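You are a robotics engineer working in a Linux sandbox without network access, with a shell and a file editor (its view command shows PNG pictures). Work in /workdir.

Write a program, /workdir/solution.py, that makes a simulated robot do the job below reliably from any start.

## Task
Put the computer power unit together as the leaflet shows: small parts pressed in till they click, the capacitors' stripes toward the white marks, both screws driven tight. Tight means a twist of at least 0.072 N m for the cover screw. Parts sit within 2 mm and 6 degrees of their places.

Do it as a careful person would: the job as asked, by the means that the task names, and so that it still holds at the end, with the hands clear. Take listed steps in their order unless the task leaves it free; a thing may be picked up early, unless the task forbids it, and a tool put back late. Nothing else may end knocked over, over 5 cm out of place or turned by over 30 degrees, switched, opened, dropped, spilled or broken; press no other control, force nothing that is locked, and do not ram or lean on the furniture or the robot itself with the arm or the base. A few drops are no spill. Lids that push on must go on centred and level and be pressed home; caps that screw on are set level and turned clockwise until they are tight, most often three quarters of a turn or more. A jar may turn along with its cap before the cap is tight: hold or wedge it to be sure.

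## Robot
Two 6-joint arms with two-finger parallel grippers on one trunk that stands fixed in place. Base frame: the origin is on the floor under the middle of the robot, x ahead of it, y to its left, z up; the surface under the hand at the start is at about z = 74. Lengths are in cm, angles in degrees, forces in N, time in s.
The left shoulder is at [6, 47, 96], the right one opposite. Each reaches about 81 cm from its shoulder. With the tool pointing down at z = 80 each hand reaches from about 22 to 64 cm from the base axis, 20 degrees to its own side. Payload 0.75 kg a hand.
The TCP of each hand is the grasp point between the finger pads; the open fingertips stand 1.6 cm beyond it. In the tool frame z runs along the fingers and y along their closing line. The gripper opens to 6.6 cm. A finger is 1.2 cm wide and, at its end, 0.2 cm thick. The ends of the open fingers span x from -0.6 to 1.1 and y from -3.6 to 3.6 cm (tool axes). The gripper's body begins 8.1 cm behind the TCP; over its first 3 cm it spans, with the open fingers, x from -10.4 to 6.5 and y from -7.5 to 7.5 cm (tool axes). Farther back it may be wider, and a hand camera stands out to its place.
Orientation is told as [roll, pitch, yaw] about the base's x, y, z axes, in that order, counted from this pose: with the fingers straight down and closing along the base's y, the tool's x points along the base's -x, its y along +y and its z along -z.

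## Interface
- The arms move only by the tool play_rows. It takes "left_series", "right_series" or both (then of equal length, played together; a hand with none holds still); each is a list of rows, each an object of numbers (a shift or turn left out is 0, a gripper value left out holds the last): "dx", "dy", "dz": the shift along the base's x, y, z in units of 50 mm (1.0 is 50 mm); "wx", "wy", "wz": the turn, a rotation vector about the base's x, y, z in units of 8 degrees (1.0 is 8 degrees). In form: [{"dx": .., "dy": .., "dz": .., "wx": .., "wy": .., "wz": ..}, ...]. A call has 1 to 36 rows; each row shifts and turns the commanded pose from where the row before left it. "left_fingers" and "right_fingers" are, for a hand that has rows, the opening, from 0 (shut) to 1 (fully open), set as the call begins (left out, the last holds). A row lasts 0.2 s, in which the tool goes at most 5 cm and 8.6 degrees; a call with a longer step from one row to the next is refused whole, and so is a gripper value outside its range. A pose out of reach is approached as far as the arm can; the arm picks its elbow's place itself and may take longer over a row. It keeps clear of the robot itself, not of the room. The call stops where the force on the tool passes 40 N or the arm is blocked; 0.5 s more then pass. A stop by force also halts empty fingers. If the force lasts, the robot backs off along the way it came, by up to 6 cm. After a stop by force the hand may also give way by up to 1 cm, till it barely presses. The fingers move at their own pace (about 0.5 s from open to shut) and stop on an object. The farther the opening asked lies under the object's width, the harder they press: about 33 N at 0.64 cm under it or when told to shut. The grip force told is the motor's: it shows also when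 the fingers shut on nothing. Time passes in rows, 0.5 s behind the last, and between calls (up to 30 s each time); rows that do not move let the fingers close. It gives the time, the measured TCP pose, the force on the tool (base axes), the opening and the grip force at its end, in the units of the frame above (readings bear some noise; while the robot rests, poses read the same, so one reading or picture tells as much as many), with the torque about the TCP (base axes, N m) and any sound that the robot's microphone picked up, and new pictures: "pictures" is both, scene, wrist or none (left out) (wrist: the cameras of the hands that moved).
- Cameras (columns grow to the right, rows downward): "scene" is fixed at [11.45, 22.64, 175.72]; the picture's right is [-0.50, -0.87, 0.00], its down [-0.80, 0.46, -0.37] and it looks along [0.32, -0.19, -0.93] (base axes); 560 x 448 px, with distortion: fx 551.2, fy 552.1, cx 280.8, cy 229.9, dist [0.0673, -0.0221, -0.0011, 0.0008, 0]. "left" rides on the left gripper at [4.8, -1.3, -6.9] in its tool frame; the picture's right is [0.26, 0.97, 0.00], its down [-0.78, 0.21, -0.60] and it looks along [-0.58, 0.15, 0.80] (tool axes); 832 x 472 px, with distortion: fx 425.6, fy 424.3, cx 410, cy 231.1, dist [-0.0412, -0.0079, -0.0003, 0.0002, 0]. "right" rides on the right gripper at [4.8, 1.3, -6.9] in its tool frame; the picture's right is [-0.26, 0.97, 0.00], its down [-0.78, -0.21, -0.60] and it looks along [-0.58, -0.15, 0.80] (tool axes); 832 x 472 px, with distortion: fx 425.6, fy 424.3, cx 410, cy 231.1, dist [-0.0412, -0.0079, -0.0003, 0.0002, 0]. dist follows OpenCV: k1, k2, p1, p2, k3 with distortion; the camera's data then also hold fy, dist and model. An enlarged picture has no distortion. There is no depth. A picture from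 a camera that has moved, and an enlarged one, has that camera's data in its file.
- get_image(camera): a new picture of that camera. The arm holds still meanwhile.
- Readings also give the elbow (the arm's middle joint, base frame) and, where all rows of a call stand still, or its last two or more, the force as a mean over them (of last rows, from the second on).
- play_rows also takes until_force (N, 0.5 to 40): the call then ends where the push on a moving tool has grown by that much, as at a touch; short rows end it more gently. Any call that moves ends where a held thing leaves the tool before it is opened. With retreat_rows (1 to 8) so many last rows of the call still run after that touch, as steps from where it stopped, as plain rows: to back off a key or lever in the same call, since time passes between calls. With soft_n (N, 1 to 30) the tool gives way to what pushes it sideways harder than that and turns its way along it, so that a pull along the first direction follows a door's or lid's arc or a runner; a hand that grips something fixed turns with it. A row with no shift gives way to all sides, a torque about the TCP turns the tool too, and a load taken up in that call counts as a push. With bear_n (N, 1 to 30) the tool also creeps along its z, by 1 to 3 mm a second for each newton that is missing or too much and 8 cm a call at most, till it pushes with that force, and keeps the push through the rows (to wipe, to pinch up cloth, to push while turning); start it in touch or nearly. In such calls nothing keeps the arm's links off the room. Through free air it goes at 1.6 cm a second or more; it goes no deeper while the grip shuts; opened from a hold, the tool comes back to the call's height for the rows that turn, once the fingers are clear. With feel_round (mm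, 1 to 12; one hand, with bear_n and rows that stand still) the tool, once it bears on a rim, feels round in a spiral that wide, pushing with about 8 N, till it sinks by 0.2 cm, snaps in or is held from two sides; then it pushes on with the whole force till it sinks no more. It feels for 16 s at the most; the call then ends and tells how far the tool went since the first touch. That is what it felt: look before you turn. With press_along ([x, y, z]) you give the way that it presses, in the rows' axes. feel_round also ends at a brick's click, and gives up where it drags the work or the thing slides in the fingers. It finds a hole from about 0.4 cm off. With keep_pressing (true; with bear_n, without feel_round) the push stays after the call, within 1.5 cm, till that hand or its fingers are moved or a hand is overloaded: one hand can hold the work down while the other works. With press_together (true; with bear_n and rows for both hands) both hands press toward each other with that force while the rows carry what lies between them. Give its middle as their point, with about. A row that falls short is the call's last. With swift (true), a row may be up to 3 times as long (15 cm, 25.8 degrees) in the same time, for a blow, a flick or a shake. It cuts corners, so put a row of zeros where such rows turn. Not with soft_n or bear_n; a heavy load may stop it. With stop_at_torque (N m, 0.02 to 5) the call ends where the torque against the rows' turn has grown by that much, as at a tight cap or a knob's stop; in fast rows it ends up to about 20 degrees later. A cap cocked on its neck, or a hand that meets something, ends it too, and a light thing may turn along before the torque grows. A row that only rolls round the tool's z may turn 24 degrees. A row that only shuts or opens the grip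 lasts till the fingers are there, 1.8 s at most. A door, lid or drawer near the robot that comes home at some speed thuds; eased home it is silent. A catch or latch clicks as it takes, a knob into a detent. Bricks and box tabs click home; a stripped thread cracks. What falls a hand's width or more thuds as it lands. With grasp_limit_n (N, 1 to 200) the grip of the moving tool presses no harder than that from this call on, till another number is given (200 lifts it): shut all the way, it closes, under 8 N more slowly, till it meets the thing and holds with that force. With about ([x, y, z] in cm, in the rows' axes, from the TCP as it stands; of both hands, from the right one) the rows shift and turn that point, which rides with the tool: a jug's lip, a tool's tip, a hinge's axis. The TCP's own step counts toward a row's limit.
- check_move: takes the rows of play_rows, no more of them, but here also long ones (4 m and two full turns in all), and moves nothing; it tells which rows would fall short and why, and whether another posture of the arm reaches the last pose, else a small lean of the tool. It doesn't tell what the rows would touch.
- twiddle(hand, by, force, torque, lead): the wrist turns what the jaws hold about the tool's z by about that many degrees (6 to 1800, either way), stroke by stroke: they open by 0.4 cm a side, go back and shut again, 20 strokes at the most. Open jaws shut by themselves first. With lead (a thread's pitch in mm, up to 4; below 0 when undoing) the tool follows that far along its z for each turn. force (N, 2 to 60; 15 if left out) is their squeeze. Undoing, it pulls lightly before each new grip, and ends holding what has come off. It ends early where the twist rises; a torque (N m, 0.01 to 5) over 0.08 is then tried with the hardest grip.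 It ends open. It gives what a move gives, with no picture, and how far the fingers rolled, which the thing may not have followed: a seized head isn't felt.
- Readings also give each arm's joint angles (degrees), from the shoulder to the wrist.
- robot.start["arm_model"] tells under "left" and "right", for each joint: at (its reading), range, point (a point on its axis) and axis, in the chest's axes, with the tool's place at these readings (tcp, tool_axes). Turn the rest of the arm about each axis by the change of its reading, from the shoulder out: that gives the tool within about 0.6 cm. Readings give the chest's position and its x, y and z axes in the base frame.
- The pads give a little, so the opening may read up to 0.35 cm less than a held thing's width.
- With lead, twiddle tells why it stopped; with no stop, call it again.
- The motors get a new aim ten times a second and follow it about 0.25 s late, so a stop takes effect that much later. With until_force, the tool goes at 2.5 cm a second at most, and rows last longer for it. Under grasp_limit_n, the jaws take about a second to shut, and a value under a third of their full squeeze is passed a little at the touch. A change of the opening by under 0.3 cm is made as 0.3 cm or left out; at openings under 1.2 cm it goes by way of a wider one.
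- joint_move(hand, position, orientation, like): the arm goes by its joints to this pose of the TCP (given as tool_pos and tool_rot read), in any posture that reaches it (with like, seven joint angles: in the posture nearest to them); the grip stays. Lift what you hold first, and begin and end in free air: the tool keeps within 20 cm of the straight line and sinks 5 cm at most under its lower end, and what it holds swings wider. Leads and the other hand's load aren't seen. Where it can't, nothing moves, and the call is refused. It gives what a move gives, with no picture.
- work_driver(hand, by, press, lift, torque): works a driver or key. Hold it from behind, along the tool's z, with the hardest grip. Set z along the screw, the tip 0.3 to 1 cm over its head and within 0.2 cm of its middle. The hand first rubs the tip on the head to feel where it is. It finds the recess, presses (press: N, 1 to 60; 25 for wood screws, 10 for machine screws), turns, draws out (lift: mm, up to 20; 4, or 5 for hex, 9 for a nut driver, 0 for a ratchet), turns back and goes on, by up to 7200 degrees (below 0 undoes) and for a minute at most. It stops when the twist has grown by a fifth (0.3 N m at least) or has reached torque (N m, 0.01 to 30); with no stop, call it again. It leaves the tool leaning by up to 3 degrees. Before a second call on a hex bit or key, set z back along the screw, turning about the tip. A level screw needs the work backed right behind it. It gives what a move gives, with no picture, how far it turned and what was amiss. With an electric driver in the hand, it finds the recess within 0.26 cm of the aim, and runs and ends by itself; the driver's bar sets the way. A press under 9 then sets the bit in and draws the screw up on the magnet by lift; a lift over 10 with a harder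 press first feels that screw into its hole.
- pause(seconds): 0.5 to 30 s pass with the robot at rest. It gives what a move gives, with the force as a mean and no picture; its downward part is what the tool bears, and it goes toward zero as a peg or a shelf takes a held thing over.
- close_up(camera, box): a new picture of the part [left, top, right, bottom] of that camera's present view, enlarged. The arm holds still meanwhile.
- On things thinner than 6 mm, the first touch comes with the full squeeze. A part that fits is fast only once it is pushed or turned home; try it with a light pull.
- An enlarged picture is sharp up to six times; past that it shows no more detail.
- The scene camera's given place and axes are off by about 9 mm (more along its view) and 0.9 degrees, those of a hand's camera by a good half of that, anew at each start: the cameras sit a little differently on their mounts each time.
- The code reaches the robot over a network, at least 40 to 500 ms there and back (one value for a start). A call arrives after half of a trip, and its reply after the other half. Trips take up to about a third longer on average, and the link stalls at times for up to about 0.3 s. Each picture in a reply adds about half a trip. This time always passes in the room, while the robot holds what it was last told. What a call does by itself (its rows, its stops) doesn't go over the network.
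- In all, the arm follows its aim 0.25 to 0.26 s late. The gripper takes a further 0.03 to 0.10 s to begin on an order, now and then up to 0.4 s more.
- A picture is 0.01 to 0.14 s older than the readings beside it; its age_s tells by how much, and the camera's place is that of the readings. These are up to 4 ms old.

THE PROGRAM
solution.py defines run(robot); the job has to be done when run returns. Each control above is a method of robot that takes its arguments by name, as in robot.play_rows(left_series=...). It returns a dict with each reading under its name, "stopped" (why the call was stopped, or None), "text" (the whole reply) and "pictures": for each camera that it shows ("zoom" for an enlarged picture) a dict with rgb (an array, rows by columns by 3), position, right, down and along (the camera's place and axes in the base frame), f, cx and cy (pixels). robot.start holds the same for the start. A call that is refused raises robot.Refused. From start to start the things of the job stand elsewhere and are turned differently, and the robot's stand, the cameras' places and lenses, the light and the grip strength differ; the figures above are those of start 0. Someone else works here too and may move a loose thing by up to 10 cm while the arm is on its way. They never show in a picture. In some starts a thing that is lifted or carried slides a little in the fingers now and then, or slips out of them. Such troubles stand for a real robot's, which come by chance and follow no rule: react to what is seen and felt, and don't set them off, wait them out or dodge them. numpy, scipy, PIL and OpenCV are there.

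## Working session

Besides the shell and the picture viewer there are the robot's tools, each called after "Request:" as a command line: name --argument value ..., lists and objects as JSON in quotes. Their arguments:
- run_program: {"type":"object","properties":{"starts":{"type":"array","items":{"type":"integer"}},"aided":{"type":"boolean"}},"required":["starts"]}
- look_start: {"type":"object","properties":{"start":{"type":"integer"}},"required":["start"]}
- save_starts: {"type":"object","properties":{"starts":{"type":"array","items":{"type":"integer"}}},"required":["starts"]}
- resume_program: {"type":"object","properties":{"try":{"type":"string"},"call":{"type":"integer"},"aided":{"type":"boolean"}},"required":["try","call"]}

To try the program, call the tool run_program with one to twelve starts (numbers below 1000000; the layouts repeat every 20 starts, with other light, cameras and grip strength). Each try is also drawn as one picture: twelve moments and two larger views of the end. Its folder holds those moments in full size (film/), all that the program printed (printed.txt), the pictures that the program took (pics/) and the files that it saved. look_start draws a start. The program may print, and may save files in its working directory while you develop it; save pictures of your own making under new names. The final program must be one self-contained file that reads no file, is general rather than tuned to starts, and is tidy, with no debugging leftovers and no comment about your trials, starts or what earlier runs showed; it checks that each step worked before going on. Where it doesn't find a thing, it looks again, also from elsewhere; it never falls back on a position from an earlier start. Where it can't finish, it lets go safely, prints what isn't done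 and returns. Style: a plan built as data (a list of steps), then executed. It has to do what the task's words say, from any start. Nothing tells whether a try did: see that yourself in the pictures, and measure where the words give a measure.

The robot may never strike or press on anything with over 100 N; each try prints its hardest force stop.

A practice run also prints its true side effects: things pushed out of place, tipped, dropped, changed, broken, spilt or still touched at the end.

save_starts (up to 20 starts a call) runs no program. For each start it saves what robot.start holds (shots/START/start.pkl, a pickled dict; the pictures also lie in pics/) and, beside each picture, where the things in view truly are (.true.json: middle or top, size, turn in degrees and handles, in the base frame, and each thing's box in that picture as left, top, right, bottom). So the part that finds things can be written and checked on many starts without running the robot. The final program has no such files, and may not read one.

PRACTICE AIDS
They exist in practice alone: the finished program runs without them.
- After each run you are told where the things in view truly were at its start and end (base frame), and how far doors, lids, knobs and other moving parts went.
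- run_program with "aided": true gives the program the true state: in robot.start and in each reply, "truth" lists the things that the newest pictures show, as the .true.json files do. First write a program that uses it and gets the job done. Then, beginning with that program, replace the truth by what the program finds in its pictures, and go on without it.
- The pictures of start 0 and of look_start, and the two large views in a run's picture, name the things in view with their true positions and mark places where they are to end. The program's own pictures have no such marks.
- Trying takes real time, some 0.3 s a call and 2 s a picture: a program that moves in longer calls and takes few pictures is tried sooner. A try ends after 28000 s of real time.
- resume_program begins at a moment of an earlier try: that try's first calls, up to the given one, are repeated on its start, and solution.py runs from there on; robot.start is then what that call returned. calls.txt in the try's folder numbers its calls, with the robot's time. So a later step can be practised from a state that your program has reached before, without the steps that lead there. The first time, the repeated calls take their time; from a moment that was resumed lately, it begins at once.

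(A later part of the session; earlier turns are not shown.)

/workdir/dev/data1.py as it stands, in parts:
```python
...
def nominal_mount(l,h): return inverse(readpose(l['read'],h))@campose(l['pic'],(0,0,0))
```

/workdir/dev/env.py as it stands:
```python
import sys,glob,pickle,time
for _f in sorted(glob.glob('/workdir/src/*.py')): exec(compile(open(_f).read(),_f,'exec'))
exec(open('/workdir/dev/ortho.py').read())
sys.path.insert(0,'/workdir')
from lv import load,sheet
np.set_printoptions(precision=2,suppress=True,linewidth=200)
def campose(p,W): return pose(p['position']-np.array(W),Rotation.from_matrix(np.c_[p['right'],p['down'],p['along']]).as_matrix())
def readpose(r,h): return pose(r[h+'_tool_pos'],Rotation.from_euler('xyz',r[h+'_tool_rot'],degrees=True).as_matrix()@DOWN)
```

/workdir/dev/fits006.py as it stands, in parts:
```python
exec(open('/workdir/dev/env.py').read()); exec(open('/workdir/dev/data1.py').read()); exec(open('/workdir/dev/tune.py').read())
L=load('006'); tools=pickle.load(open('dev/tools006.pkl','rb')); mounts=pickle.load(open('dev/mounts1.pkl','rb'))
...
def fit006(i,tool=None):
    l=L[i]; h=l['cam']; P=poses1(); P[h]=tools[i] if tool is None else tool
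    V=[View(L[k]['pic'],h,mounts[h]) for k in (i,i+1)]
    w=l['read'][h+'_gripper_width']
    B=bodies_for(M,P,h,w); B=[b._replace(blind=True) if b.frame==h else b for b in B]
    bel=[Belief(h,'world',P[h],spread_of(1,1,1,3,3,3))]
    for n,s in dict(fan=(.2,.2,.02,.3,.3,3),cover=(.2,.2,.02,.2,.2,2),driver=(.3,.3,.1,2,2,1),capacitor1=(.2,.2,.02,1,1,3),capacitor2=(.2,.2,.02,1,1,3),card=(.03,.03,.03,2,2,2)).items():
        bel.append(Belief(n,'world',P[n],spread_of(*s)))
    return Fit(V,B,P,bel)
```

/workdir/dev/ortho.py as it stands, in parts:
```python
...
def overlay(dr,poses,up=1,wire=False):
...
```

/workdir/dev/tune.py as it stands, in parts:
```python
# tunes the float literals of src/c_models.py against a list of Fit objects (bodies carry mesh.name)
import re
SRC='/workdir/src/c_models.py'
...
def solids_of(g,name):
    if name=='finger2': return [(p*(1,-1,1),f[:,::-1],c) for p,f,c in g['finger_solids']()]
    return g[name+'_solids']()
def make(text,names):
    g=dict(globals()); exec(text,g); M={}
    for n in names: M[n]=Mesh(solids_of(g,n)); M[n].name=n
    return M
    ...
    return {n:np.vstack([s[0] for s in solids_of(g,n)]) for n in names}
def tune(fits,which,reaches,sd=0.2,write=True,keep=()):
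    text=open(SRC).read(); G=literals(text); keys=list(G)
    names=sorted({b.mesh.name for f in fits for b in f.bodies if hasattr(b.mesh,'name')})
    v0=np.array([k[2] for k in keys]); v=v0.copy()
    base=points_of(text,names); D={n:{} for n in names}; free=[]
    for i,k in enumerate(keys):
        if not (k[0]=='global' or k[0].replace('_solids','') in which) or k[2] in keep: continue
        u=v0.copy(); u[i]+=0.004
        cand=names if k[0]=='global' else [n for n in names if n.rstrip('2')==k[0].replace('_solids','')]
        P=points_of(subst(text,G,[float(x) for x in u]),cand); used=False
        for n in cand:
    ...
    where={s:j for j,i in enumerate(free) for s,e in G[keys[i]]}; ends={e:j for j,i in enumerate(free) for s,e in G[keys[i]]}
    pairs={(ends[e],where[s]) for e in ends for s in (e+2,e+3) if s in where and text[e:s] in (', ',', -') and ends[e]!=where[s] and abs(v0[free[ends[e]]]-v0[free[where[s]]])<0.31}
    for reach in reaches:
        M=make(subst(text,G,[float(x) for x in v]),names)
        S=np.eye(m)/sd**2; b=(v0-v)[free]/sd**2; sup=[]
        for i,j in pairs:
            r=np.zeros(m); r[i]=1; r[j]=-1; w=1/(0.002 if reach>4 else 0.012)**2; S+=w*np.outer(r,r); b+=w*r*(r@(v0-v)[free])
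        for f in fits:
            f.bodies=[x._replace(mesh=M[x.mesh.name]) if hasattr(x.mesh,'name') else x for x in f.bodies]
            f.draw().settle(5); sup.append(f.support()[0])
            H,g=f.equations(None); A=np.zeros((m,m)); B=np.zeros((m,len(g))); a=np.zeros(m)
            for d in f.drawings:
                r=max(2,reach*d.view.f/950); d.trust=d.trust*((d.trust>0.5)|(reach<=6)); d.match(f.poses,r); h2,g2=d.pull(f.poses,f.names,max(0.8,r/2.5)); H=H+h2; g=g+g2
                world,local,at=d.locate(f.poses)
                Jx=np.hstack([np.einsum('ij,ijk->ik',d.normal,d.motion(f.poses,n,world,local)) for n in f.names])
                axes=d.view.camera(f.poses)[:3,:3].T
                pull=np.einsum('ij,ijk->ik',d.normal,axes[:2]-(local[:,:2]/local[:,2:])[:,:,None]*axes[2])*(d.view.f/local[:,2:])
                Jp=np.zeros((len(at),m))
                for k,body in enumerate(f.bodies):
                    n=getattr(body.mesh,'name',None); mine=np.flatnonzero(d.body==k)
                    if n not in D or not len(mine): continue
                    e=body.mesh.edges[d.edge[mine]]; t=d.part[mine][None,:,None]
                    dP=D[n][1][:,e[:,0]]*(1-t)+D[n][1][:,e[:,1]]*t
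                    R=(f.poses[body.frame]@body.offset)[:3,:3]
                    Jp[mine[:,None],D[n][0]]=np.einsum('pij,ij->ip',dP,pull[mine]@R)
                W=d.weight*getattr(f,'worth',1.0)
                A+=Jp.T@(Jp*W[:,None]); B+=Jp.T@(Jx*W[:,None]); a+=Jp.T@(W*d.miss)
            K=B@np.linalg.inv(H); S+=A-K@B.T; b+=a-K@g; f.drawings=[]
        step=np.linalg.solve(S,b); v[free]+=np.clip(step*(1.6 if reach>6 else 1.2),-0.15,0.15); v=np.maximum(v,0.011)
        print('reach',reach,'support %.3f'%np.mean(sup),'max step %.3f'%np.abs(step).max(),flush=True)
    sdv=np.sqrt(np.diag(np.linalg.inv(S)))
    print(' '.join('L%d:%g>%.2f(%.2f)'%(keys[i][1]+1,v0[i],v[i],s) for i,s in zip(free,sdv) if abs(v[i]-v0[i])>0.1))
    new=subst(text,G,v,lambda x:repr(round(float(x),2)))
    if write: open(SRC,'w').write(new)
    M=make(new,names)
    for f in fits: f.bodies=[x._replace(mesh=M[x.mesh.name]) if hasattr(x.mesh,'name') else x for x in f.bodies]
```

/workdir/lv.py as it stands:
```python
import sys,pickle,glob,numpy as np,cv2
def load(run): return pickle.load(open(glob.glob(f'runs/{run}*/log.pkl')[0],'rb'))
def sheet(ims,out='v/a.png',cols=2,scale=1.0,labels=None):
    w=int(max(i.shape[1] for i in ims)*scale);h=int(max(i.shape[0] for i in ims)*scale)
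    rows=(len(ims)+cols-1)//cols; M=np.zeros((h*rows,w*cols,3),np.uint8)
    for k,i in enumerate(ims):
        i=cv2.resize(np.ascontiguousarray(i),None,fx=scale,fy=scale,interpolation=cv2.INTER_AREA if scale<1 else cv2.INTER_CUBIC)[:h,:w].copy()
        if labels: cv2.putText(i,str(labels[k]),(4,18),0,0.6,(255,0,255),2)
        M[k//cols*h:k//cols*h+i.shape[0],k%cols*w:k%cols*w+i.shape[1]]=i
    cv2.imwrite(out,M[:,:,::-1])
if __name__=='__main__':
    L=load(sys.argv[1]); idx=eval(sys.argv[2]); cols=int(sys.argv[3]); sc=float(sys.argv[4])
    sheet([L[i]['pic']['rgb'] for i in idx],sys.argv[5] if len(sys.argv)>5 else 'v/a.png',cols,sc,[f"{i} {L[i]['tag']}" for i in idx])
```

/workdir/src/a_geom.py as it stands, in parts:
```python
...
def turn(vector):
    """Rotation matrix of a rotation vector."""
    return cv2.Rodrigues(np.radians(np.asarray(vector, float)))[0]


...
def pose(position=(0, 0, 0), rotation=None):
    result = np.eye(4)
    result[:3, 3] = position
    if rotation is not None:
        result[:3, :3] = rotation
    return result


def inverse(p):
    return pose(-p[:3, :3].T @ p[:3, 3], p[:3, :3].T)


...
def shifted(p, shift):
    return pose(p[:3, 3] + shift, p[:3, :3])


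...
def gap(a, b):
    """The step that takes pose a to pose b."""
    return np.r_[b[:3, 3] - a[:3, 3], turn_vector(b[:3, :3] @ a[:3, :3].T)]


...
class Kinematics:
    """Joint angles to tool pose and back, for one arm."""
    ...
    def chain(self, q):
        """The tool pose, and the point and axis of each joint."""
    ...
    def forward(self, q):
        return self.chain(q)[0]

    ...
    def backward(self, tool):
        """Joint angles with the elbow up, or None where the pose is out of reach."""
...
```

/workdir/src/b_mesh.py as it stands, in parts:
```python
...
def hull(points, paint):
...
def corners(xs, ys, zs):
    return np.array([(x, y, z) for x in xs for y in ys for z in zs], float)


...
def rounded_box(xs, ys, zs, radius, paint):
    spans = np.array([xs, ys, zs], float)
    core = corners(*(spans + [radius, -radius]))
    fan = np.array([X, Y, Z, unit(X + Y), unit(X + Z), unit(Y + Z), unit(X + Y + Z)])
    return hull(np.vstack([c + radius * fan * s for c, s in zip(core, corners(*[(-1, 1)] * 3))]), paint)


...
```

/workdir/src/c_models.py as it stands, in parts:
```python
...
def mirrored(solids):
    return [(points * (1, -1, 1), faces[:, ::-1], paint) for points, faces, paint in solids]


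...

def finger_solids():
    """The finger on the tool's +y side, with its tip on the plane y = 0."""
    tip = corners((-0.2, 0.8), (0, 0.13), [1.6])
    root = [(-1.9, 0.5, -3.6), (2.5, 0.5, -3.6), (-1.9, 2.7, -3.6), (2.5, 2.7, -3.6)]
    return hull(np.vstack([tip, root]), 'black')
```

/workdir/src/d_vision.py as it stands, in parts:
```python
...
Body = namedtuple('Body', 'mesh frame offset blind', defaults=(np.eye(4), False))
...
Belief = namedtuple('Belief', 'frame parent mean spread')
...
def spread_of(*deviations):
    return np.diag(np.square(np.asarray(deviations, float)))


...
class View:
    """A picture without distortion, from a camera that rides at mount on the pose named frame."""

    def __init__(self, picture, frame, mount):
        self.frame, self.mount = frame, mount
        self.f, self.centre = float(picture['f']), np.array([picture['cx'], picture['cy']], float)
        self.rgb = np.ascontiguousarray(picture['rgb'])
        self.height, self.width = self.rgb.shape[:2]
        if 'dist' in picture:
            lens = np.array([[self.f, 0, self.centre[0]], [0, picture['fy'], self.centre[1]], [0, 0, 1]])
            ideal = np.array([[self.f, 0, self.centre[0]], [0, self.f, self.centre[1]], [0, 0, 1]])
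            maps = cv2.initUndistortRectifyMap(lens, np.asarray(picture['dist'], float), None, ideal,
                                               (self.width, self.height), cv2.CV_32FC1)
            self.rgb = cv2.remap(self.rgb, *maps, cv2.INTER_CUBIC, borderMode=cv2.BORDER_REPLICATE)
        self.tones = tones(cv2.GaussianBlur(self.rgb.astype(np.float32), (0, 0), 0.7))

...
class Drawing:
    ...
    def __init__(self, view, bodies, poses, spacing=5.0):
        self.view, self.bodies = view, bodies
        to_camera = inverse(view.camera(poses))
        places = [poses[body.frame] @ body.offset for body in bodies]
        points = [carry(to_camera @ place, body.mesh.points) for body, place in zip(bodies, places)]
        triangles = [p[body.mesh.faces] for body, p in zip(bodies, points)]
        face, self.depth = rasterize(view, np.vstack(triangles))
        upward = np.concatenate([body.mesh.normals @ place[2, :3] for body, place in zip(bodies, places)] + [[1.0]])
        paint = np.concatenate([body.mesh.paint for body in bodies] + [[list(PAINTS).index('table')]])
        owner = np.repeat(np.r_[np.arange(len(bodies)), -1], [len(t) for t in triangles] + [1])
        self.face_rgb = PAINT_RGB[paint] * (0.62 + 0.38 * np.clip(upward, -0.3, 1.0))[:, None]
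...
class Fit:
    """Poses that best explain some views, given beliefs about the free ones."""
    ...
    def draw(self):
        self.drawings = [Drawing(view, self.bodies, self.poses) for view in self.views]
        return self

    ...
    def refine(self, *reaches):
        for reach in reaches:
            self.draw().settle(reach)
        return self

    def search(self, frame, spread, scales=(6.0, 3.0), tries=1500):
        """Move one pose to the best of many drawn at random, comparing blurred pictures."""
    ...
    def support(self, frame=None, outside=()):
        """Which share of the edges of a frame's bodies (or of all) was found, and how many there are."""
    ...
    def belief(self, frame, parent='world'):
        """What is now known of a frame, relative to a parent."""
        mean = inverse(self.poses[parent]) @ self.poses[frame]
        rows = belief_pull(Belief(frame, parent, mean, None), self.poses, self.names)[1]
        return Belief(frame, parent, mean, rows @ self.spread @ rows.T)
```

View /workdir/v/a.png

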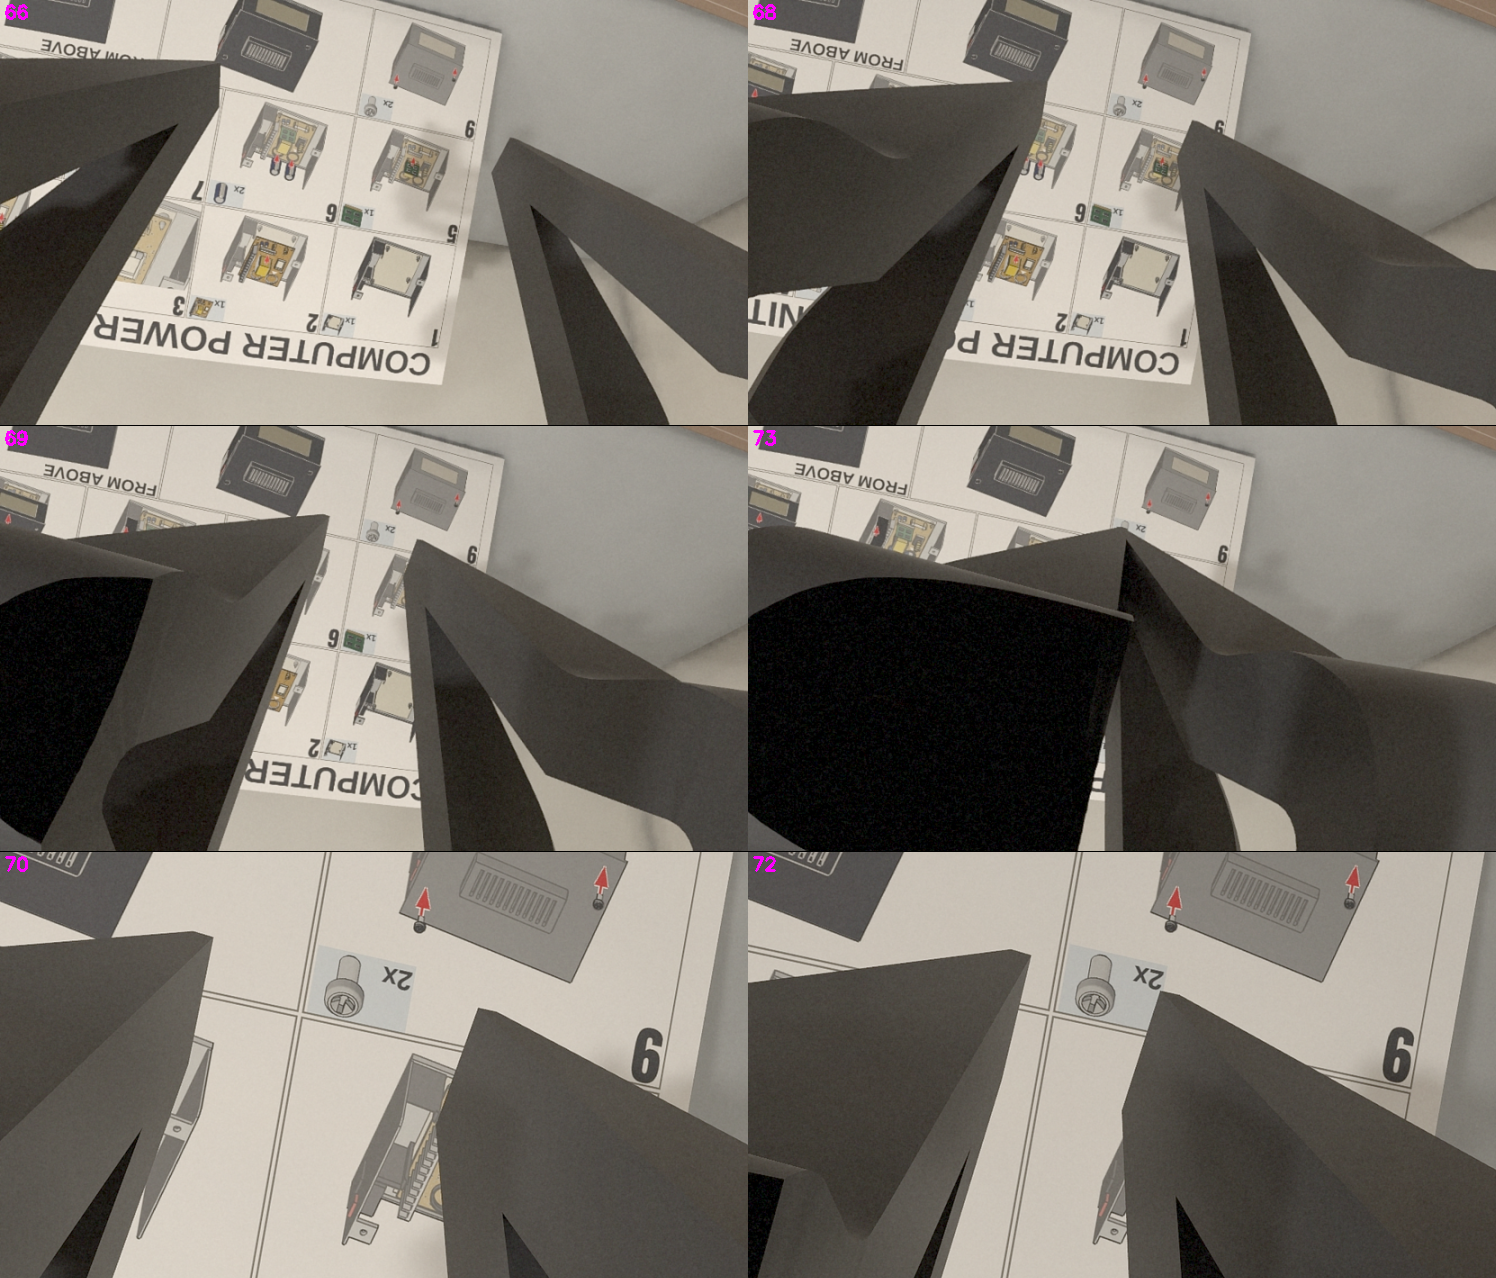

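```bash
cd /workdir && python3 - <<'E'
s=open('src/c_models.py').read()
s=s[:s.index('def finger_solids')]+'''def finger_solids():
    """The finger on the tool's +y side, with its tip on the plane y = 0."""
    tip = [(-0.2, 0, 1.600), (0.800, 0, 1.600), (-0.2, 0.13, 1.600), (0.800, 0.13, 1.600)]
    root = [(-1.9, 0.5, -3.600), (1.9, 0.51, -3.600)]
    root += [(-1.900, 2.300, -3.600), (1.8, 2.4, -3.600)]
    return hull(tip + root, 'black')


def knuckle_solids():
    return rounded_box((-2.600, 2.900), (0.100, 3.300), (-7, -3.100), 0.400, 'black')
'''
open('src/c_models.py','w').write(s)
v=open('src/d_vision.py').read()
v=v.replace("""    def __init__(self, picture, frame, mount):
        self.frame, self.mount = frame, mount""","""    def __init__(self, picture, frame, mount, bodies=()):
        self.frame, self.mount, self.bodies = frame, mount, list(bodies)""")
v=v.replace("""        self.view, self.bodies = view, bodies
        to_camera""","""        bodies = bodies + view.bodies
        self.view, self.bodies = view, bodies
        to_camera""")
open('src/d_vision.py','w').write(v)
t=open('dev/tune.py').read()
t=t.replace("for f in fits for b in f.bodies if hasattr","for f in fits for o in [f]+f.views for b in o.bodies if hasattr")
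t=t.replace("            f.bodies=[x._replace(mesh=M[x.mesh.name]) if hasattr(x.mesh,'name') else x for x in f.bodies]\n","            remesh(f,M)\n")
t=t.replace("    for f in fits: f.bodies=[x._replace(mesh=M[x.mesh.name]) if hasattr(x.mesh,'name') else x for x in f.bodies]","    for f in fits: remesh(f,M)")
t=t.replace("for k,body in enumerate(f.bodies):","for k,body in enumerate(d.bodies):")
t=t.replace("def tune(","def remesh(f,M):\n    for o in [f]+f.views: o.bodies=[x._replace(mesh=M[x.mesh.name]) if hasattr(x.mesh,'name') else x for x in o.bodies]\ndef tune(")
t=t.replace("""    if name=='finger2': return [(p*(1,-1,1),f[:,::-1],c) for p,f,c in g['finger_solids']()]""","""    if name[-1]=='2': return mirrored(g[name[:-1]+'_solids']())""")
open('dev/tune.py','w').write(t)
E
cat > /tmp/t.py <<'E'
exec(open('/workdir/dev/env.py').read()); exec(open('/workdir/dev/data1.py').read()); exec(open('/workdir/dev/tune.py').read())
M=make(open(SRC).read(),['finger','finger2','knuckle','knuckle2'])
def fb(w): return [Body(M['finger'],'hand',pose((0,w/2,0))),Body(M['finger2'],'hand',pose((0,-w/2,0))),Body(M['knuckle'],'hand',pose((0,w/2,0)),True),Body(M['knuckle2'],'hand',pose((0,-w/2,0)),True)]
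F=[];N=[]
for run in ('008_start1','008_start5'):
  L=pickle.load(open(f'runs/{run}/log.pkl','rb'))
  for h in ('left','right'):
    ls=[l for l in L if l['tag']=='fing' and l['cam']==h and l['read'][h+'_gripper_width']>0.5]
    m=nominal_mount(ls[0],h); N.append(m)
    V=[View(l['pic'],'eye',np.eye(4),fb(l['read'][h+'_gripper_width'])) for l in ls]
    f=Fit(V,[],dict(eye=np.eye(4),hand=inverse(m)),[Belief('hand','eye',inverse(m),spread_of(.5,.5,.5,.6,.6,.6))])
    f.draw().search('hand',spread_of(.5,.5,.5,.6,.6,.6),(12,6)).refine(20,10,6); F.append(f)
def rep():
  for f,m in zip(F,N): print(gap(m,inverse(f.poses['hand'])),f.support()[0],np.sqrt(np.diag(f.spread)))
rep()
tune(F,['finger'],[40,30,30,20,20,12,8,5,4],sd=0.4)
for f in F: f.refine(5)
rep()
sheet([overlay(F[k].drawings[j],F[k].poses) for k,j in ((0,0),(0,3),(0,6),(1,5))],'v/a.png',2,0.9)
E
rm -f v/a.png; export OMP_NUM_THREADS=1 OPENBLAS_NUM_THREADS=1; time python3 /tmp/t.py 2>&1 | tail -22 | cut -c1-2500; tail -12 src/c_models.py
```

```text
[-1.04  0.32  0.26 -0.13  0.38 -0.23] 0.8696769684557804 [0.   0.   0.01 0.08 0.09 0.03]
[-0.44  0.21  0.09 -0.75  0.46 -0.44] 0.8778328514925979 [0.   0.   0.01 0.09 0.11 0.04]
[ 0.24 -0.06 -0.71  0.32  0.4  -0.23] 0.8940324297780282 [0.   0.   0.01 0.11 0.11 0.04]
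[-0.18 -0.13 -0.09 -0.49  0.23  0.29] 0.8821978891647344 [0.   0.   0.01 0.1  0.1  0.03]
reach 40 support 0.881 max step 0.162
reach 30 support 0.867 max step 0.041
reach 30 support 0.899 max step 0.026
reach 20 support 0.898 max step 0.043
reach 20 support 0.894 max step 0.022
reach 12 support 0.895 max step 0.060
reach 8 support 0.889 max step 0.023
reach 5 support 0.890 max step 0.094
reach 4 support 0.895 max step 0.029
L164:1.9>2.01(0.01)
[-1.05  0.28  0.38 -0.42  0.27 -0.32] 0.8902840428219243 [0.   0.   0.01 0.08 0.09 0.03]
[-0.44  0.26  0.22 -0.33  0.22 -0.31] 0.8963821192157396 [0.   0.   0.01 0.09 0.11 0.03]
[ 0.26 -0.11 -0.57 -0.01  0.06 -0.29] 0.9072754823164144 [0.   0.   0.01 0.1  0.1  0.04]
[-0.19 -0.09  0.03 -0.22  0.07  0.37] 0.8944458659973666 [0.   0.   0.01 0.1  0.1  0.03]


def finger_solids():
    """The finger on the tool's +y side, with its tip on the plane y = 0."""
    tip = [(-0.2, 0, 1.600), (0.800, 0, 1.600), (-0.2, 0.16, 1.600), (0.800, 0.16, 1.600)]
    root = [(-2.01, 0.5, -3.600), (2.01, 0.49, -3.600)]
    root += [(-1.900, 2.300, -3.600), (1.82, 2.48, -3.600)]
    return hull(tip + root, 'black')


def knuckle_solids():
    return rounded_box((-2.600, 2.900), (0.100, 3.300), (-7, -3.100), 0.400, 'black')
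real	0m8.210s
user	0m7.098s
sys	0m0.756s
```

View /workdir/v/a.png

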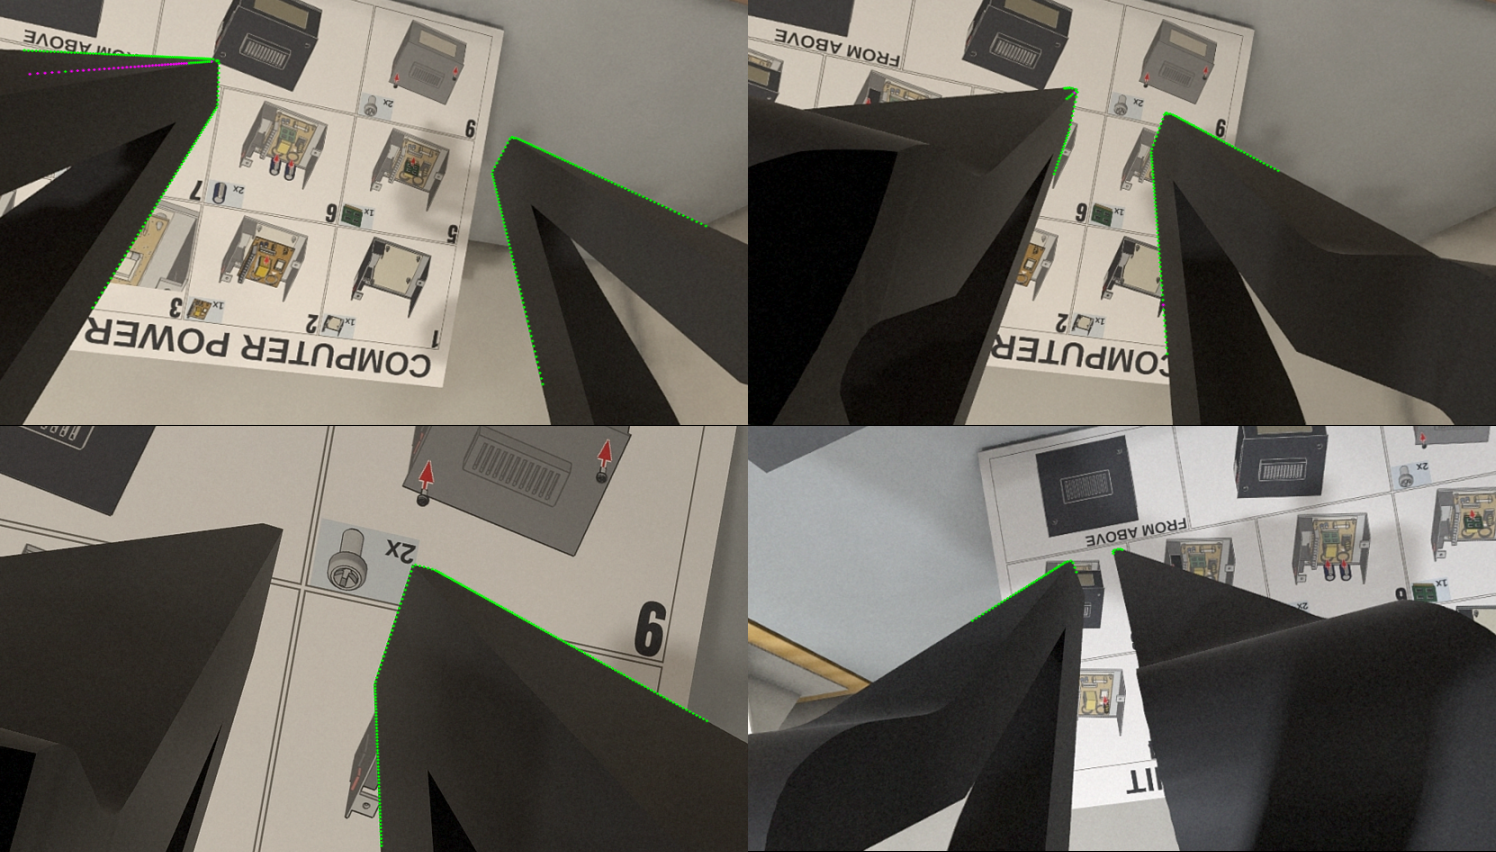

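```bash
cd /workdir && python3 - <<'E'
s=open('src/c_models.py').read()
s=s[:s.index('def knuckle_solids')]+'''def knuckle_solids():
    root = corners((-2.000, 2.000), (0.500, 2.400), [-3.600])
    return hull(np.vstack([root, corners((-2.800, 2.800), (0.550, 3.200), (-7, -4.500))]), 'black')
'''
open('src/c_models.py','w').write(s)
t=open('/tmp/t.py').read()
t=t[:t.index("tune(F")]+'''
ims=[]
for k,j in ((0,2),(0,3),(0,5),(1,5),(2,3),(2,5)):
    d=F[k].drawings[j]; im=overlay(d,F[k].poses)
    cs,_=cv2.findContours(d.hidden.astype(np.uint8),cv2.RETR_LIST,cv2.CHAIN_APPROX_NONE); cv2.drawContours(im,cs,-1,(255,255,0),1); ims.append(im)
sheet(ims,'v/a.png',3,0.6)
pickle.dump({k:inverse(f.poses['hand']) for k,f in zip(((1,'left'),(1,'right'),(5,'left'),(5,'right')),F)},open('dev/mounts.pkl','wb'))
'''
open('/tmp/t2.py','w').write(t)
E
rm -f v/a.png; export OMP_NUM_THREADS=1 OPENBLAS_NUM_THREADS=1; python3 /tmp/t2.py 2>&1 | tail -22 | cut -c1-2500
```

```text
[-1.05  0.28  0.37 -0.37  0.28 -0.32] 0.8887650598860595 [0.   0.   0.01 0.05 0.06 0.02]
[-0.44  0.23  0.21 -0.47  0.25 -0.46] 0.8865042291609158 [0.   0.   0.01 0.05 0.06 0.03]
[ 0.28 -0.09 -0.57  0.09  0.03 -0.17] 0.8951562329951958 [0.   0.   0.01 0.05 0.06 0.03]
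[-0.19 -0.09  0.02 -0.22  0.13  0.4 ] 0.8931404197558307 [0.   0.   0.01 0.05 0.06 0.03]
```

View /workdir/v/a.png

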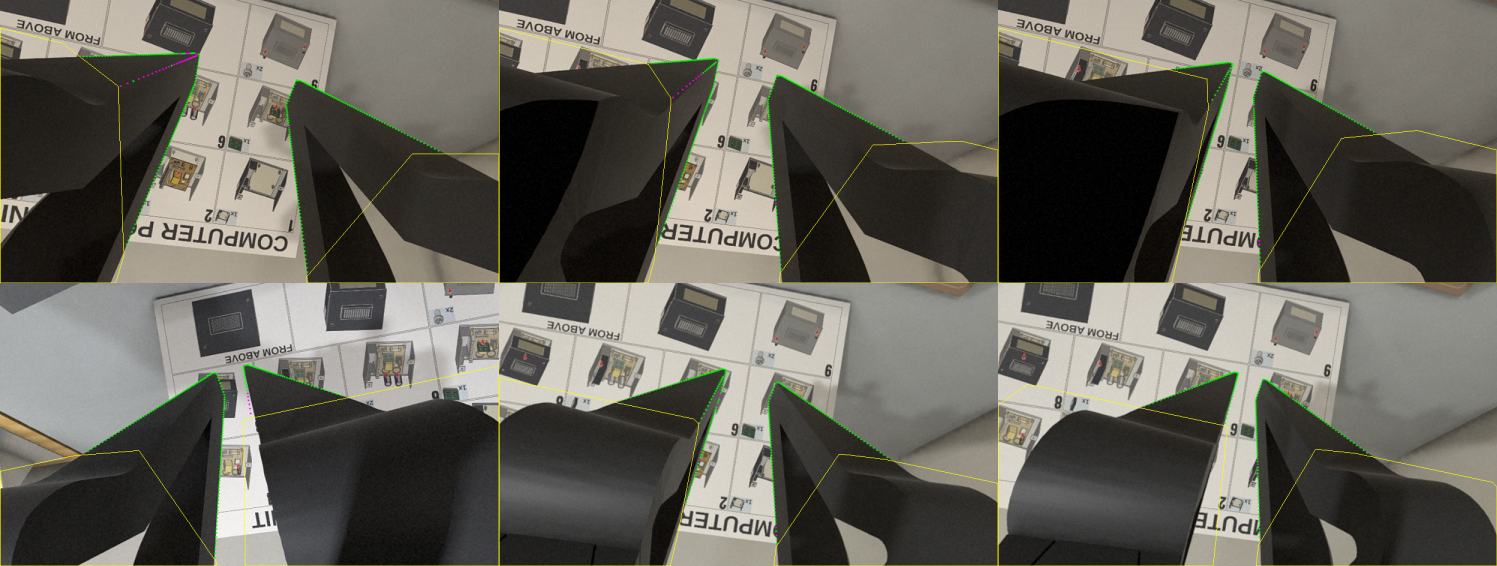

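```bash
cd /workdir
cat > /tmp/t.py <<'E'
exec(open('/workdir/dev/env.py').read()); exec(open('/workdir/dev/data1.py').read()); exec(open('/workdir/dev/tune.py').read())
M=make(open(SRC).read(),['finger','finger2','knuckle','knuckle2','bench','board','case'])
def fb(w,h): return [Body(M[n],h,pose((0,s*w/2,0)),True) for n,s in (('finger',1),('finger2',-1),('knuckle',1),('knuckle2',-1))]
mounts=pickle.load(open('dev/mounts.pkl','rb')); out={}
for st,W in ((1,(32.5,10.5,75.2)),(5,(47.5,0.5,75.2))):
    L=pickle.load(open(f'runs/008_start{st}/log.pkl','rb')); h='left'; err=np.eye(4); rows=[]
    for i,l in enumerate(L[:60]):
        R=shifted(campose(l['pic'],W)@inverse(nominal_mount(L[0],h)),0)
        P=dict(world=np.eye(4),case=pose((1,0,0)),board=pose((6,17.1,1.4))); P[h]=R@err
        f=Fit([View(l['pic'],h,mounts[st,h],fb(6.6,h))],[Body(M['bench'],'world'),Body(M['board'],'board')],P,[Belief(h,'world',P[h],spread_of(1,1,1,3,3,3))])
        if i==0: f.search(h,spread_of(.6,.6,.6,2,2,2),(12,6,3)).refine(20)
        f.refine(10,5); T=f.poses[h]
        if i==0: err=inverse(R)@T
        rows.append((l['tag'],T,R,shifted(l['cmd'][h],-np.array(W)),f.support()[0],shifted(readpose(l['read'],h),-np.array(W))))
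    out[st]=rows
    print('support',np.mean([r[4] for r in rows]),min(r[4] for r in rows),np.sqrt(np.diag(f.spread)))
    e=np.array([gap(r[2],r[5]) for r in rows]); print('campose vs read',e.std(0))
    for mode in ('plain','dither','slow','still'):
        a=np.array([gap(r[2],r[1]) for r in rows if r[0]==mode]); b=np.array([gap(r[3],r[1]) for r in rows if r[0]==mode])
        print(mode,'true-read',a.mean(0),a.std(0),' true-cmd',b.std(0))
    print('still vs previous: true',np.array([gap(rows[i-1][1],r[1]) for i,r in enumerate(rows) if r[0]=='still']).std(0),'read',np.array([gap(rows[i-1][2],r[2]) for i,r in enumerate(rows) if r[0]=='still']).std(0))
pickle.dump(out,open('dev/true008.pkl','wb'))
E
export OMP_NUM_THREADS=1 OPENBLAS_NUM_THREADS=1; time python3 /tmp/t.py 2>&1 | tail -22 | cut -c1-2500
```

```text
support 0.7226581193384438 0.6441657169558527 [0.02 0.01 0.02 0.07 0.13 0.06]
campose vs read [0.02 0.02 0.02 0.03 0.03 0.03]
plain true-read [ 0.01  0.11 -0.08  0.15  0.51 -2.27] [0.04 0.08 0.06 0.48 0.11 0.11]  true-cmd [0.17 0.18 0.2  0.56 0.32 0.25]
dither true-read [ 0.04  0.09 -0.1   0.28  0.53 -2.26] [0.02 0.07 0.07 0.46 0.1  0.14]  true-cmd [0.06 0.08 0.11 0.52 0.18 0.19]
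slow true-read [ 0.04  0.08 -0.1   0.28  0.61 -2.3 ] [0.05 0.08 0.07 0.54 0.22 0.09]  true-cmd [0.08 0.14 0.1  0.48 0.25 0.14]
still true-read [ 0.04  0.09 -0.09  0.25  0.6  -2.29] [0.04 0.08 0.07 0.52 0.18 0.12]  true-cmd [0.11 0.14 0.11 0.53 0.33 0.27]
still vs previous: true [0.03 0.05 0.03 0.3  0.12 0.07] read [0.02 0.01 0.01 0.01 0.02 0.01]
support 0.7454290794714217 0.7168052281324874 [0.02 0.01 0.02 0.07 0.15 0.07]
campose vs read [0.01 0.01 0.02 0.03 0.03 0.03]
plain true-read [-0.06  0.37 -0.18 -0.53  0.81 -1.29] [0.03 0.03 0.03 0.2  0.13 0.08]  true-cmd [0.17 0.18 0.39 0.26 0.31 0.23]
dither true-read [-0.04  0.36 -0.18 -0.5   0.76 -1.25] [0.03 0.04 0.02 0.29 0.21 0.12]  true-cmd [0.07 0.1  0.14 0.34 0.26 0.2 ]
slow true-read [-0.05  0.34 -0.19 -0.41  0.8  -1.18] [0.03 0.04 0.02 0.25 0.23 0.12]  true-cmd [0.08 0.07 0.1  0.27 0.26 0.16]
still true-read [-0.05  0.36 -0.19 -0.5   0.73 -1.24] [0.04 0.04 0.03 0.26 0.22 0.13]  true-cmd [0.09 0.11 0.21 0.31 0.33 0.2 ]
still vs previous: true [0.02 0.02 0.02 0.08 0.1  0.06] read [0.02 0.01 0.01 0.04 0.06 0.05]
real	0m11.345s
user	0m10.528s
sys	0m0.918s
```

```bash
cd /workdir && sed -i 's/f.refine(10,5); T=f.poses\[h\]/f.refine(14,8,8,5,4,3); T=f.poses[h]/; s/if i==0: err=inverse(R)@T/if i<3: err=inverse(R)@T/' /tmp/t.py && cat >> /tmp/t.py <<'E'
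kin=Kinematics((6,47,96),-1)
for st,W in ((1,(32.5,10.5,75.2)),(5,(47.5,0.5,75.2))):
    rows=[r for r in out[st]]; W=np.array(W)
    dq=np.array([kin.backward(shifted(r[1],W))-kin.backward(shifted(r[2],W)) for r in rows]); lag=np.array([kin.backward(shifted(r[3],W))-kin.backward(shifted(r[2],W)) for r in rows])
    print(dq.mean(0),dq.std(0),[round(np.corrcoef(dq[:,k],lag[:,k])[0,1],2) for k in range(6)])
    print(np.array([gap(r[2],r[1])[3] for r in rows]))
E
export OMP_NUM_THREADS=1 OPENBLAS_NUM_THREADS=1; time python3 /tmp/t.py 2>&1 | tail -28 | cut -c1-2500
```

```text
support 0.7419957286450625 0.6409183646322516 [0.02 0.01 0.02 0.06 0.13 0.06]
campose vs read [0.02 0.02 0.02 0.03 0.03 0.03]
plain true-read [ 0.02  0.13 -0.06  0.06  0.58 -2.33] [0.02 0.05 0.05 0.28 0.09 0.1 ]  true-cmd [0.17 0.16 0.21 0.35 0.3  0.24]
dither true-read [ 0.04  0.13 -0.06  0.1   0.64 -2.36] [0.02 0.02 0.02 0.14 0.09 0.05]  true-cmd [0.06 0.08 0.08 0.2  0.2  0.15]
slow true-read [ 0.03  0.12 -0.06  0.06  0.61 -2.35] [0.01 0.02 0.02 0.13 0.08 0.06]  true-cmd [0.06 0.08 0.08 0.13 0.18 0.14]
still true-read [ 0.03  0.13 -0.05  0.03  0.61 -2.36] [0.02 0.01 0.03 0.13 0.08 0.03]  true-cmd [0.09 0.12 0.09 0.21 0.28 0.25]
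still vs previous: true [0.02 0.02 0.01 0.05 0.04 0.03] read [0.02 0.01 0.01 0.01 0.02 0.01]
support 0.7419751884423672 0.7131438387460786 [0.02 0.01 0.02 0.07 0.15 0.07]
campose vs read [0.01 0.01 0.02 0.03 0.03 0.03]
plain true-read [-0.05  0.37 -0.17 -0.51  0.86 -1.28] [0.03 0.03 0.04 0.21 0.15 0.06]  true-cmd [0.18 0.17 0.39 0.29 0.32 0.24]
dither true-read [-0.04  0.36 -0.17 -0.47  0.79 -1.25] [0.04 0.04 0.03 0.29 0.24 0.12]  true-cmd [0.07 0.1  0.14 0.34 0.28 0.2 ]
slow true-read [-0.04  0.34 -0.18 -0.4   0.85 -1.2 ] [0.03 0.04 0.03 0.25 0.25 0.11]  true-cmd [0.09 0.07 0.1  0.27 0.28 0.15]
still true-read [-0.05  0.36 -0.18 -0.47  0.78 -1.24] [0.04 0.04 0.04 0.28 0.26 0.13]  true-cmd [0.1  0.1  0.21 0.32 0.35 0.21]
still vs previous: true [0.02 0.02 0.02 0.06 0.07 0.06] read [0.02 0.01 0.01 0.04 0.06 0.05]
[-0.35  0.3  -0.29  0.32  0.56 -2.89] [0.12 0.12 0.14 0.19 0.15 0.29] [np.float64(-0.31), np.float64(0.11), np.float64(0.27), np.float64(-0.11), np.float64(0.17), np.float64(-0.04)]
[ 1.12 -0.    0.01 -0.   -0.    0.16  0.16  0.03 -0.03 -0.01 -0.06 -0.08 -0.05 -0.04 -0.06 -0.04 -0.04 -0.03 -0.06  0.04 -0.07 -0.05  0.32  0.24  0.25 -0.04  0.14  0.08  0.29  0.29  0.25  0.17  0.13
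 -0.05 -0.05 -0.06 -0.04  0.24  0.01 -0.1   0.02 -0.05 -0.05 -0.1  -0.11  0.04  0.24  0.01 -0.09  0.01  0.2  -0.03 -0.03 -0.07 -0.08  0.2   0.22  0.24  0.18  0.13]
[-0.8  -0.2   0.6   1.69 -0.36 -2.89] [0.09 0.21 0.46 0.18 0.59 0.25] [np.float64(0.07), np.float64(0.19), np.float64(0.13), np.float64(0.13), np.float64(0.04), np.float64(0.18)]
[-0.24 -0.65 -0.37 -0.88 -0.9  -0.08 -0.44 -0.82 -0.61 -0.55 -0.55 -0.73 -0.59 -0.33 -0.36 -0.57 -0.56 -0.39 -0.37 -0.18 -0.96 -0.28 -0.03 -0.17 -0.19 -1.02 -0.33 -0.36 -0.18 -0.2  -0.5  -0.19 -0.56
 -0.62 -0.66 -0.85 -0.7  -0.21 -0.61 -0.64 -0.24 -0.85 -0.12 -1.03 -1.01 -0.36 -0.28 -0.25 -0.31 -0.26 -0.23 -0.71 -0.48 -0.51 -0.53 -0.2  -0.43 -0.18 -0.26 -0.19]
real	0m26.795s
user	0m25.698s
sys	0m1.421s
```

```bash
cd /workdir && cat > /tmp/t.py <<'E'
exec(open('/workdir/dev/fits006.py').read())
old=mounts; new=pickle.load(open('dev/mounts.pkl','rb')); W=np.array((32.5,10.5,75.2)); out=[]
for i in range(0,96,2):
    if i in (36,38,56,72,78,86,88): continue
    h=L[i]['cam']; f=fit006(i); f.beliefs[0]=f.beliefs[0]._replace(spread=spread_of(3,3,3,9,9,9)); f.refine(8,5,4,3)
    T=f.poses[h]@old[h]@inverse(new[1,h]); R=campose(L[i]['pic'],W)@inverse(nominal_mount(L[0 if h=='left' else 76],h))
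    out.append((i,h,T,R,f.belief(h).spread))
pickle.dump(out,open('dev/true006.pkl','wb'))
E
cat > /tmp/t2.py <<'E'
exec(open('/workdir/dev/env.py').read())
from scipy.optimize import least_squares
out=pickle.load(open('dev/true006.pkl','rb')); W=np.array((32.5,10.5,75.2))
kin=Kinematics((6,47,96),-1); D=[(i,shifted(T,W),kin.backward(shifted(R,W)),S) for i,h,T,R,S in out if h=='left']
def torque(q):
    T,P,A=kin.chain(q); ms=[(0.79,(P[1]+P[2])/2*0+P[1]+(P[2]-P[1])*0.68,1),(0.32,P[2]+(P[3]-P[2])*0.35,2),(0.41,P[2]+(P[3]-P[2])*0.84,3),(0.12,P[3]+T[:3,2]*4.7,4),(0.75,P[3]+T[:3,2]*11,5)]
    return np.array([sum(m*9.81*np.cross((c-P[j])/100,-Z)@A[j] for m,c,k in ms if k>=j) for j in range(6)])
TQ=[torque(d[2]) for d in D]; print(np.ptp(TQ,axis=0),np.mean(TQ,0),np.ptp([d[2] for d in D],axis=0))
def model(p,q,tq):
    T=kin.forward(q+p[0:6]+p[6:12]*tq+p[24:30]*np.sin(np.radians(q))+p[30:36]*np.cos(np.radians(q)))
    B=pose(kin.shoulder)@pose(p[12:15],turn(p[15:18]))@pose(-kin.shoulder)
    return B@T@pose(p[18:21],turn(p[21:24]))
for name,sd in dict(offsets=[3]*6+[0]*6+[.1]*3+[0]*3+[0]*6+[0]*12,sag=[3]*6+[3]*6+[.1]*3+[0]*3+[0]*6+[0]*12,sagbase=[3]*6+[3]*6+[1]*3+[1]*3+[0]*6+[0]*12,sagmount=[3]*6+[3]*6+[.1]*3+[0]*3+[.3]*3+[1]*3+[0]*12,all=[3]*6+[3]*6+[1]*3+[1]*3+[.3]*3+[1]*3+[0]*12,harm=[3]*6+[3]*6+[1]*3+[1]*3+[.3]*3+[1]*3+[2]*12).items():
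    sd=np.array(sd,float)
    def res(x): return np.array([gap(model(x*sd,d[2],t),d[1]) for d,t in zip(D,TQ)])
    Ls=[np.linalg.inv(np.linalg.cholesky(d[3]*4+spread_of(.03,.03,.03,.1,.1,.1))) for d in D]
    r=least_squares(lambda x:np.r_[np.concatenate([l@e for l,e in zip(Ls,res(x))]),x],np.zeros(36),loss='soft_l1')
    e=res(r.x); print(name,'cost %.0f'%r.cost,1.48*np.median(abs(e),0),'\n   ',(r.x*sd)[sd>0])
print(np.c_[[d[0] for d in D],e])
E
export OMP_NUM_THREADS=1 OPENBLAS_NUM_THREADS=1; python3 /tmp/t.py; time python3 /tmp/t2.py 2>&1 | tail -58 | cut -c1-2500
```

```text
[0.   7.28 1.27 0.58 0.51 0.  ] [ 0.    5.44  3.15 -0.03 -0.14  0.  ] [110.29  63.25 102.37  80.11  55.83 346.14]
offsets cost 101 [0.07 0.05 0.06 0.21 0.27 0.07] 
    [-0.26 -0.19  0.37  0.61  0.53 -2.91  0.38 -0.07  0.04]
sag cost 97 [0.06 0.05 0.06 0.21 0.26 0.08] 
    [-0.24 -0.19  0.36  0.59  0.52 -2.89  0.   -0.   -0.   -0.38 -0.14  0.    0.37 -0.05  0.03]
sagbase cost 83 [0.07 0.06 0.06 0.17 0.18 0.08] 
    [-0.25  0.27  0.29  0.61  0.5  -2.92 -0.   -0.01 -0.01 -0.24 -0.22 -0.    0.31 -0.04  0.02 -0.12 -0.34  0.03]
sagmount cost 64 [0.04 0.04 0.06 0.12 0.21 0.09] 
    [-0.3  -0.13  0.38  0.55  0.48 -2.7  -0.   -0.01  0.   -0.2  -0.07  0.    0.37 -0.11  0.08  0.06  0.01  0.03 -0.07 -0.25  0.23]
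all cost 55 [0.04 0.04 0.05 0.09 0.17 0.07] 
    [-0.29  0.11  0.33  0.6   0.46 -2.74 -0.   -0.02  0.   -0.02 -0.02  0.    0.33 -0.12  0.13  0.   -0.18  0.03  0.06  0.01  0.08 -0.04 -0.25  0.23]
harm cost 50 [0.04 0.04 0.05 0.1  0.17 0.08] 
    [-0.48  0.04 -0.14  0.71  0.1  -2.73 -0.   -0.12  0.2   0.33 -0.51 -0.    0.35 -0.11  0.13  0.02 -0.16  0.05  0.06  0.01  0.07 -0.03 -0.24  0.23  0.13  0.78 -0.16  0.25  0.22  0.04  0.21  0.46 -0.06
 -0.12  0.24  0.04]
[[ 0.   -0.02 -0.   -0.07 -0.08 -0.2   0.08]
 [ 2.   -0.03 -0.   -0.02 -0.01 -0.17 -0.05]
 [ 4.   -0.04  0.   -0.04 -0.01 -0.27  0.05]
 [ 6.    0.    0.01 -0.05 -0.1  -0.06  0.  ]
 [ 8.   -0.08 -0.01  0.04  0.17 -0.11  0.18]
 [10.    0.04 -0.03 -0.09 -0.03  0.13 -0.04]
 [12.    0.05  0.01 -0.   -0.1   0.17  0.02]
 [14.   -0.04 -0.04 -0.04  0.09 -0.14  0.06]
 [16.    0.01  0.03 -0.04  0.02 -0.08  0.03]
 [18.    0.02  0.04 -0.08 -0.04 -0.12 -0.05]
 [20.   -0.02  0.03  0.   -0.13 -0.08 -0.12]
 [22.   -0.04  0.03  0.02  0.03 -0.12 -0.05]
 [24.    0.01 -0.    0.03  0.06 -0.07 -0.08]
 [26.   -0.05 -0.    0.01  0.07 -0.13 -0.17]
 [28.    0.05  0.03 -0.02 -0.07  0.3   0.02]
 [30.   -0.03  0.07  0.05 -0.1  -0.02 -0.01]
 [32.    0.08 -0.01 -0.01 -0.04  0.28  0.02]
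 [34.    0.03 -0.02 -0.01 -0.04  0.1  -0.03]
 [40.   -0.   -0.01 -0.03 -0.04 -0.    0.05]
 [42.    0.04 -0.05  0.04  0.19  0.07 -0.07]
 [44.    0.01  0.08  0.03 -0.22  0.28 -0.04]
 [46.    0.02 -0.02  0.04  0.08  0.06 -0.02]
 [48.   -0.02 -0.06  0.06  0.29 -0.22 -0.15]
 [50.   -0.   -0.04  0.04  0.14  0.09  0.09]
 [52.   -0.03  0.02  0.02  0.03 -0.    0.01]
 [54.    0.1  -0.02 -0.03  0.05  0.41 -0.19]
 [58.    0.03 -0.06  0.02  0.19  0.19  0.07]
 [60.   -0.01  0.02 -0.01 -0.06  0.03  0.04]
 [62.    0.03 -0.05 -0.05  0.31  0.19  0.04]
 [64.    0.   -0.03  0.03  0.06 -0.09 -0.  ]
 [66.   -0.01 -0.07  0.01  0.19 -0.08  0.07]
 [68.    0.   -0.05 -0.04  0.01 -0.08 -0.06]
 [70.    0.03  0.09  0.07 -0.21  0.18  0.02]
 [74.   -0.06  0.01  0.    0.   -0.11  0.06]]
real	0m11.808s
user	0m11.717s
sys	0m0.068s
```

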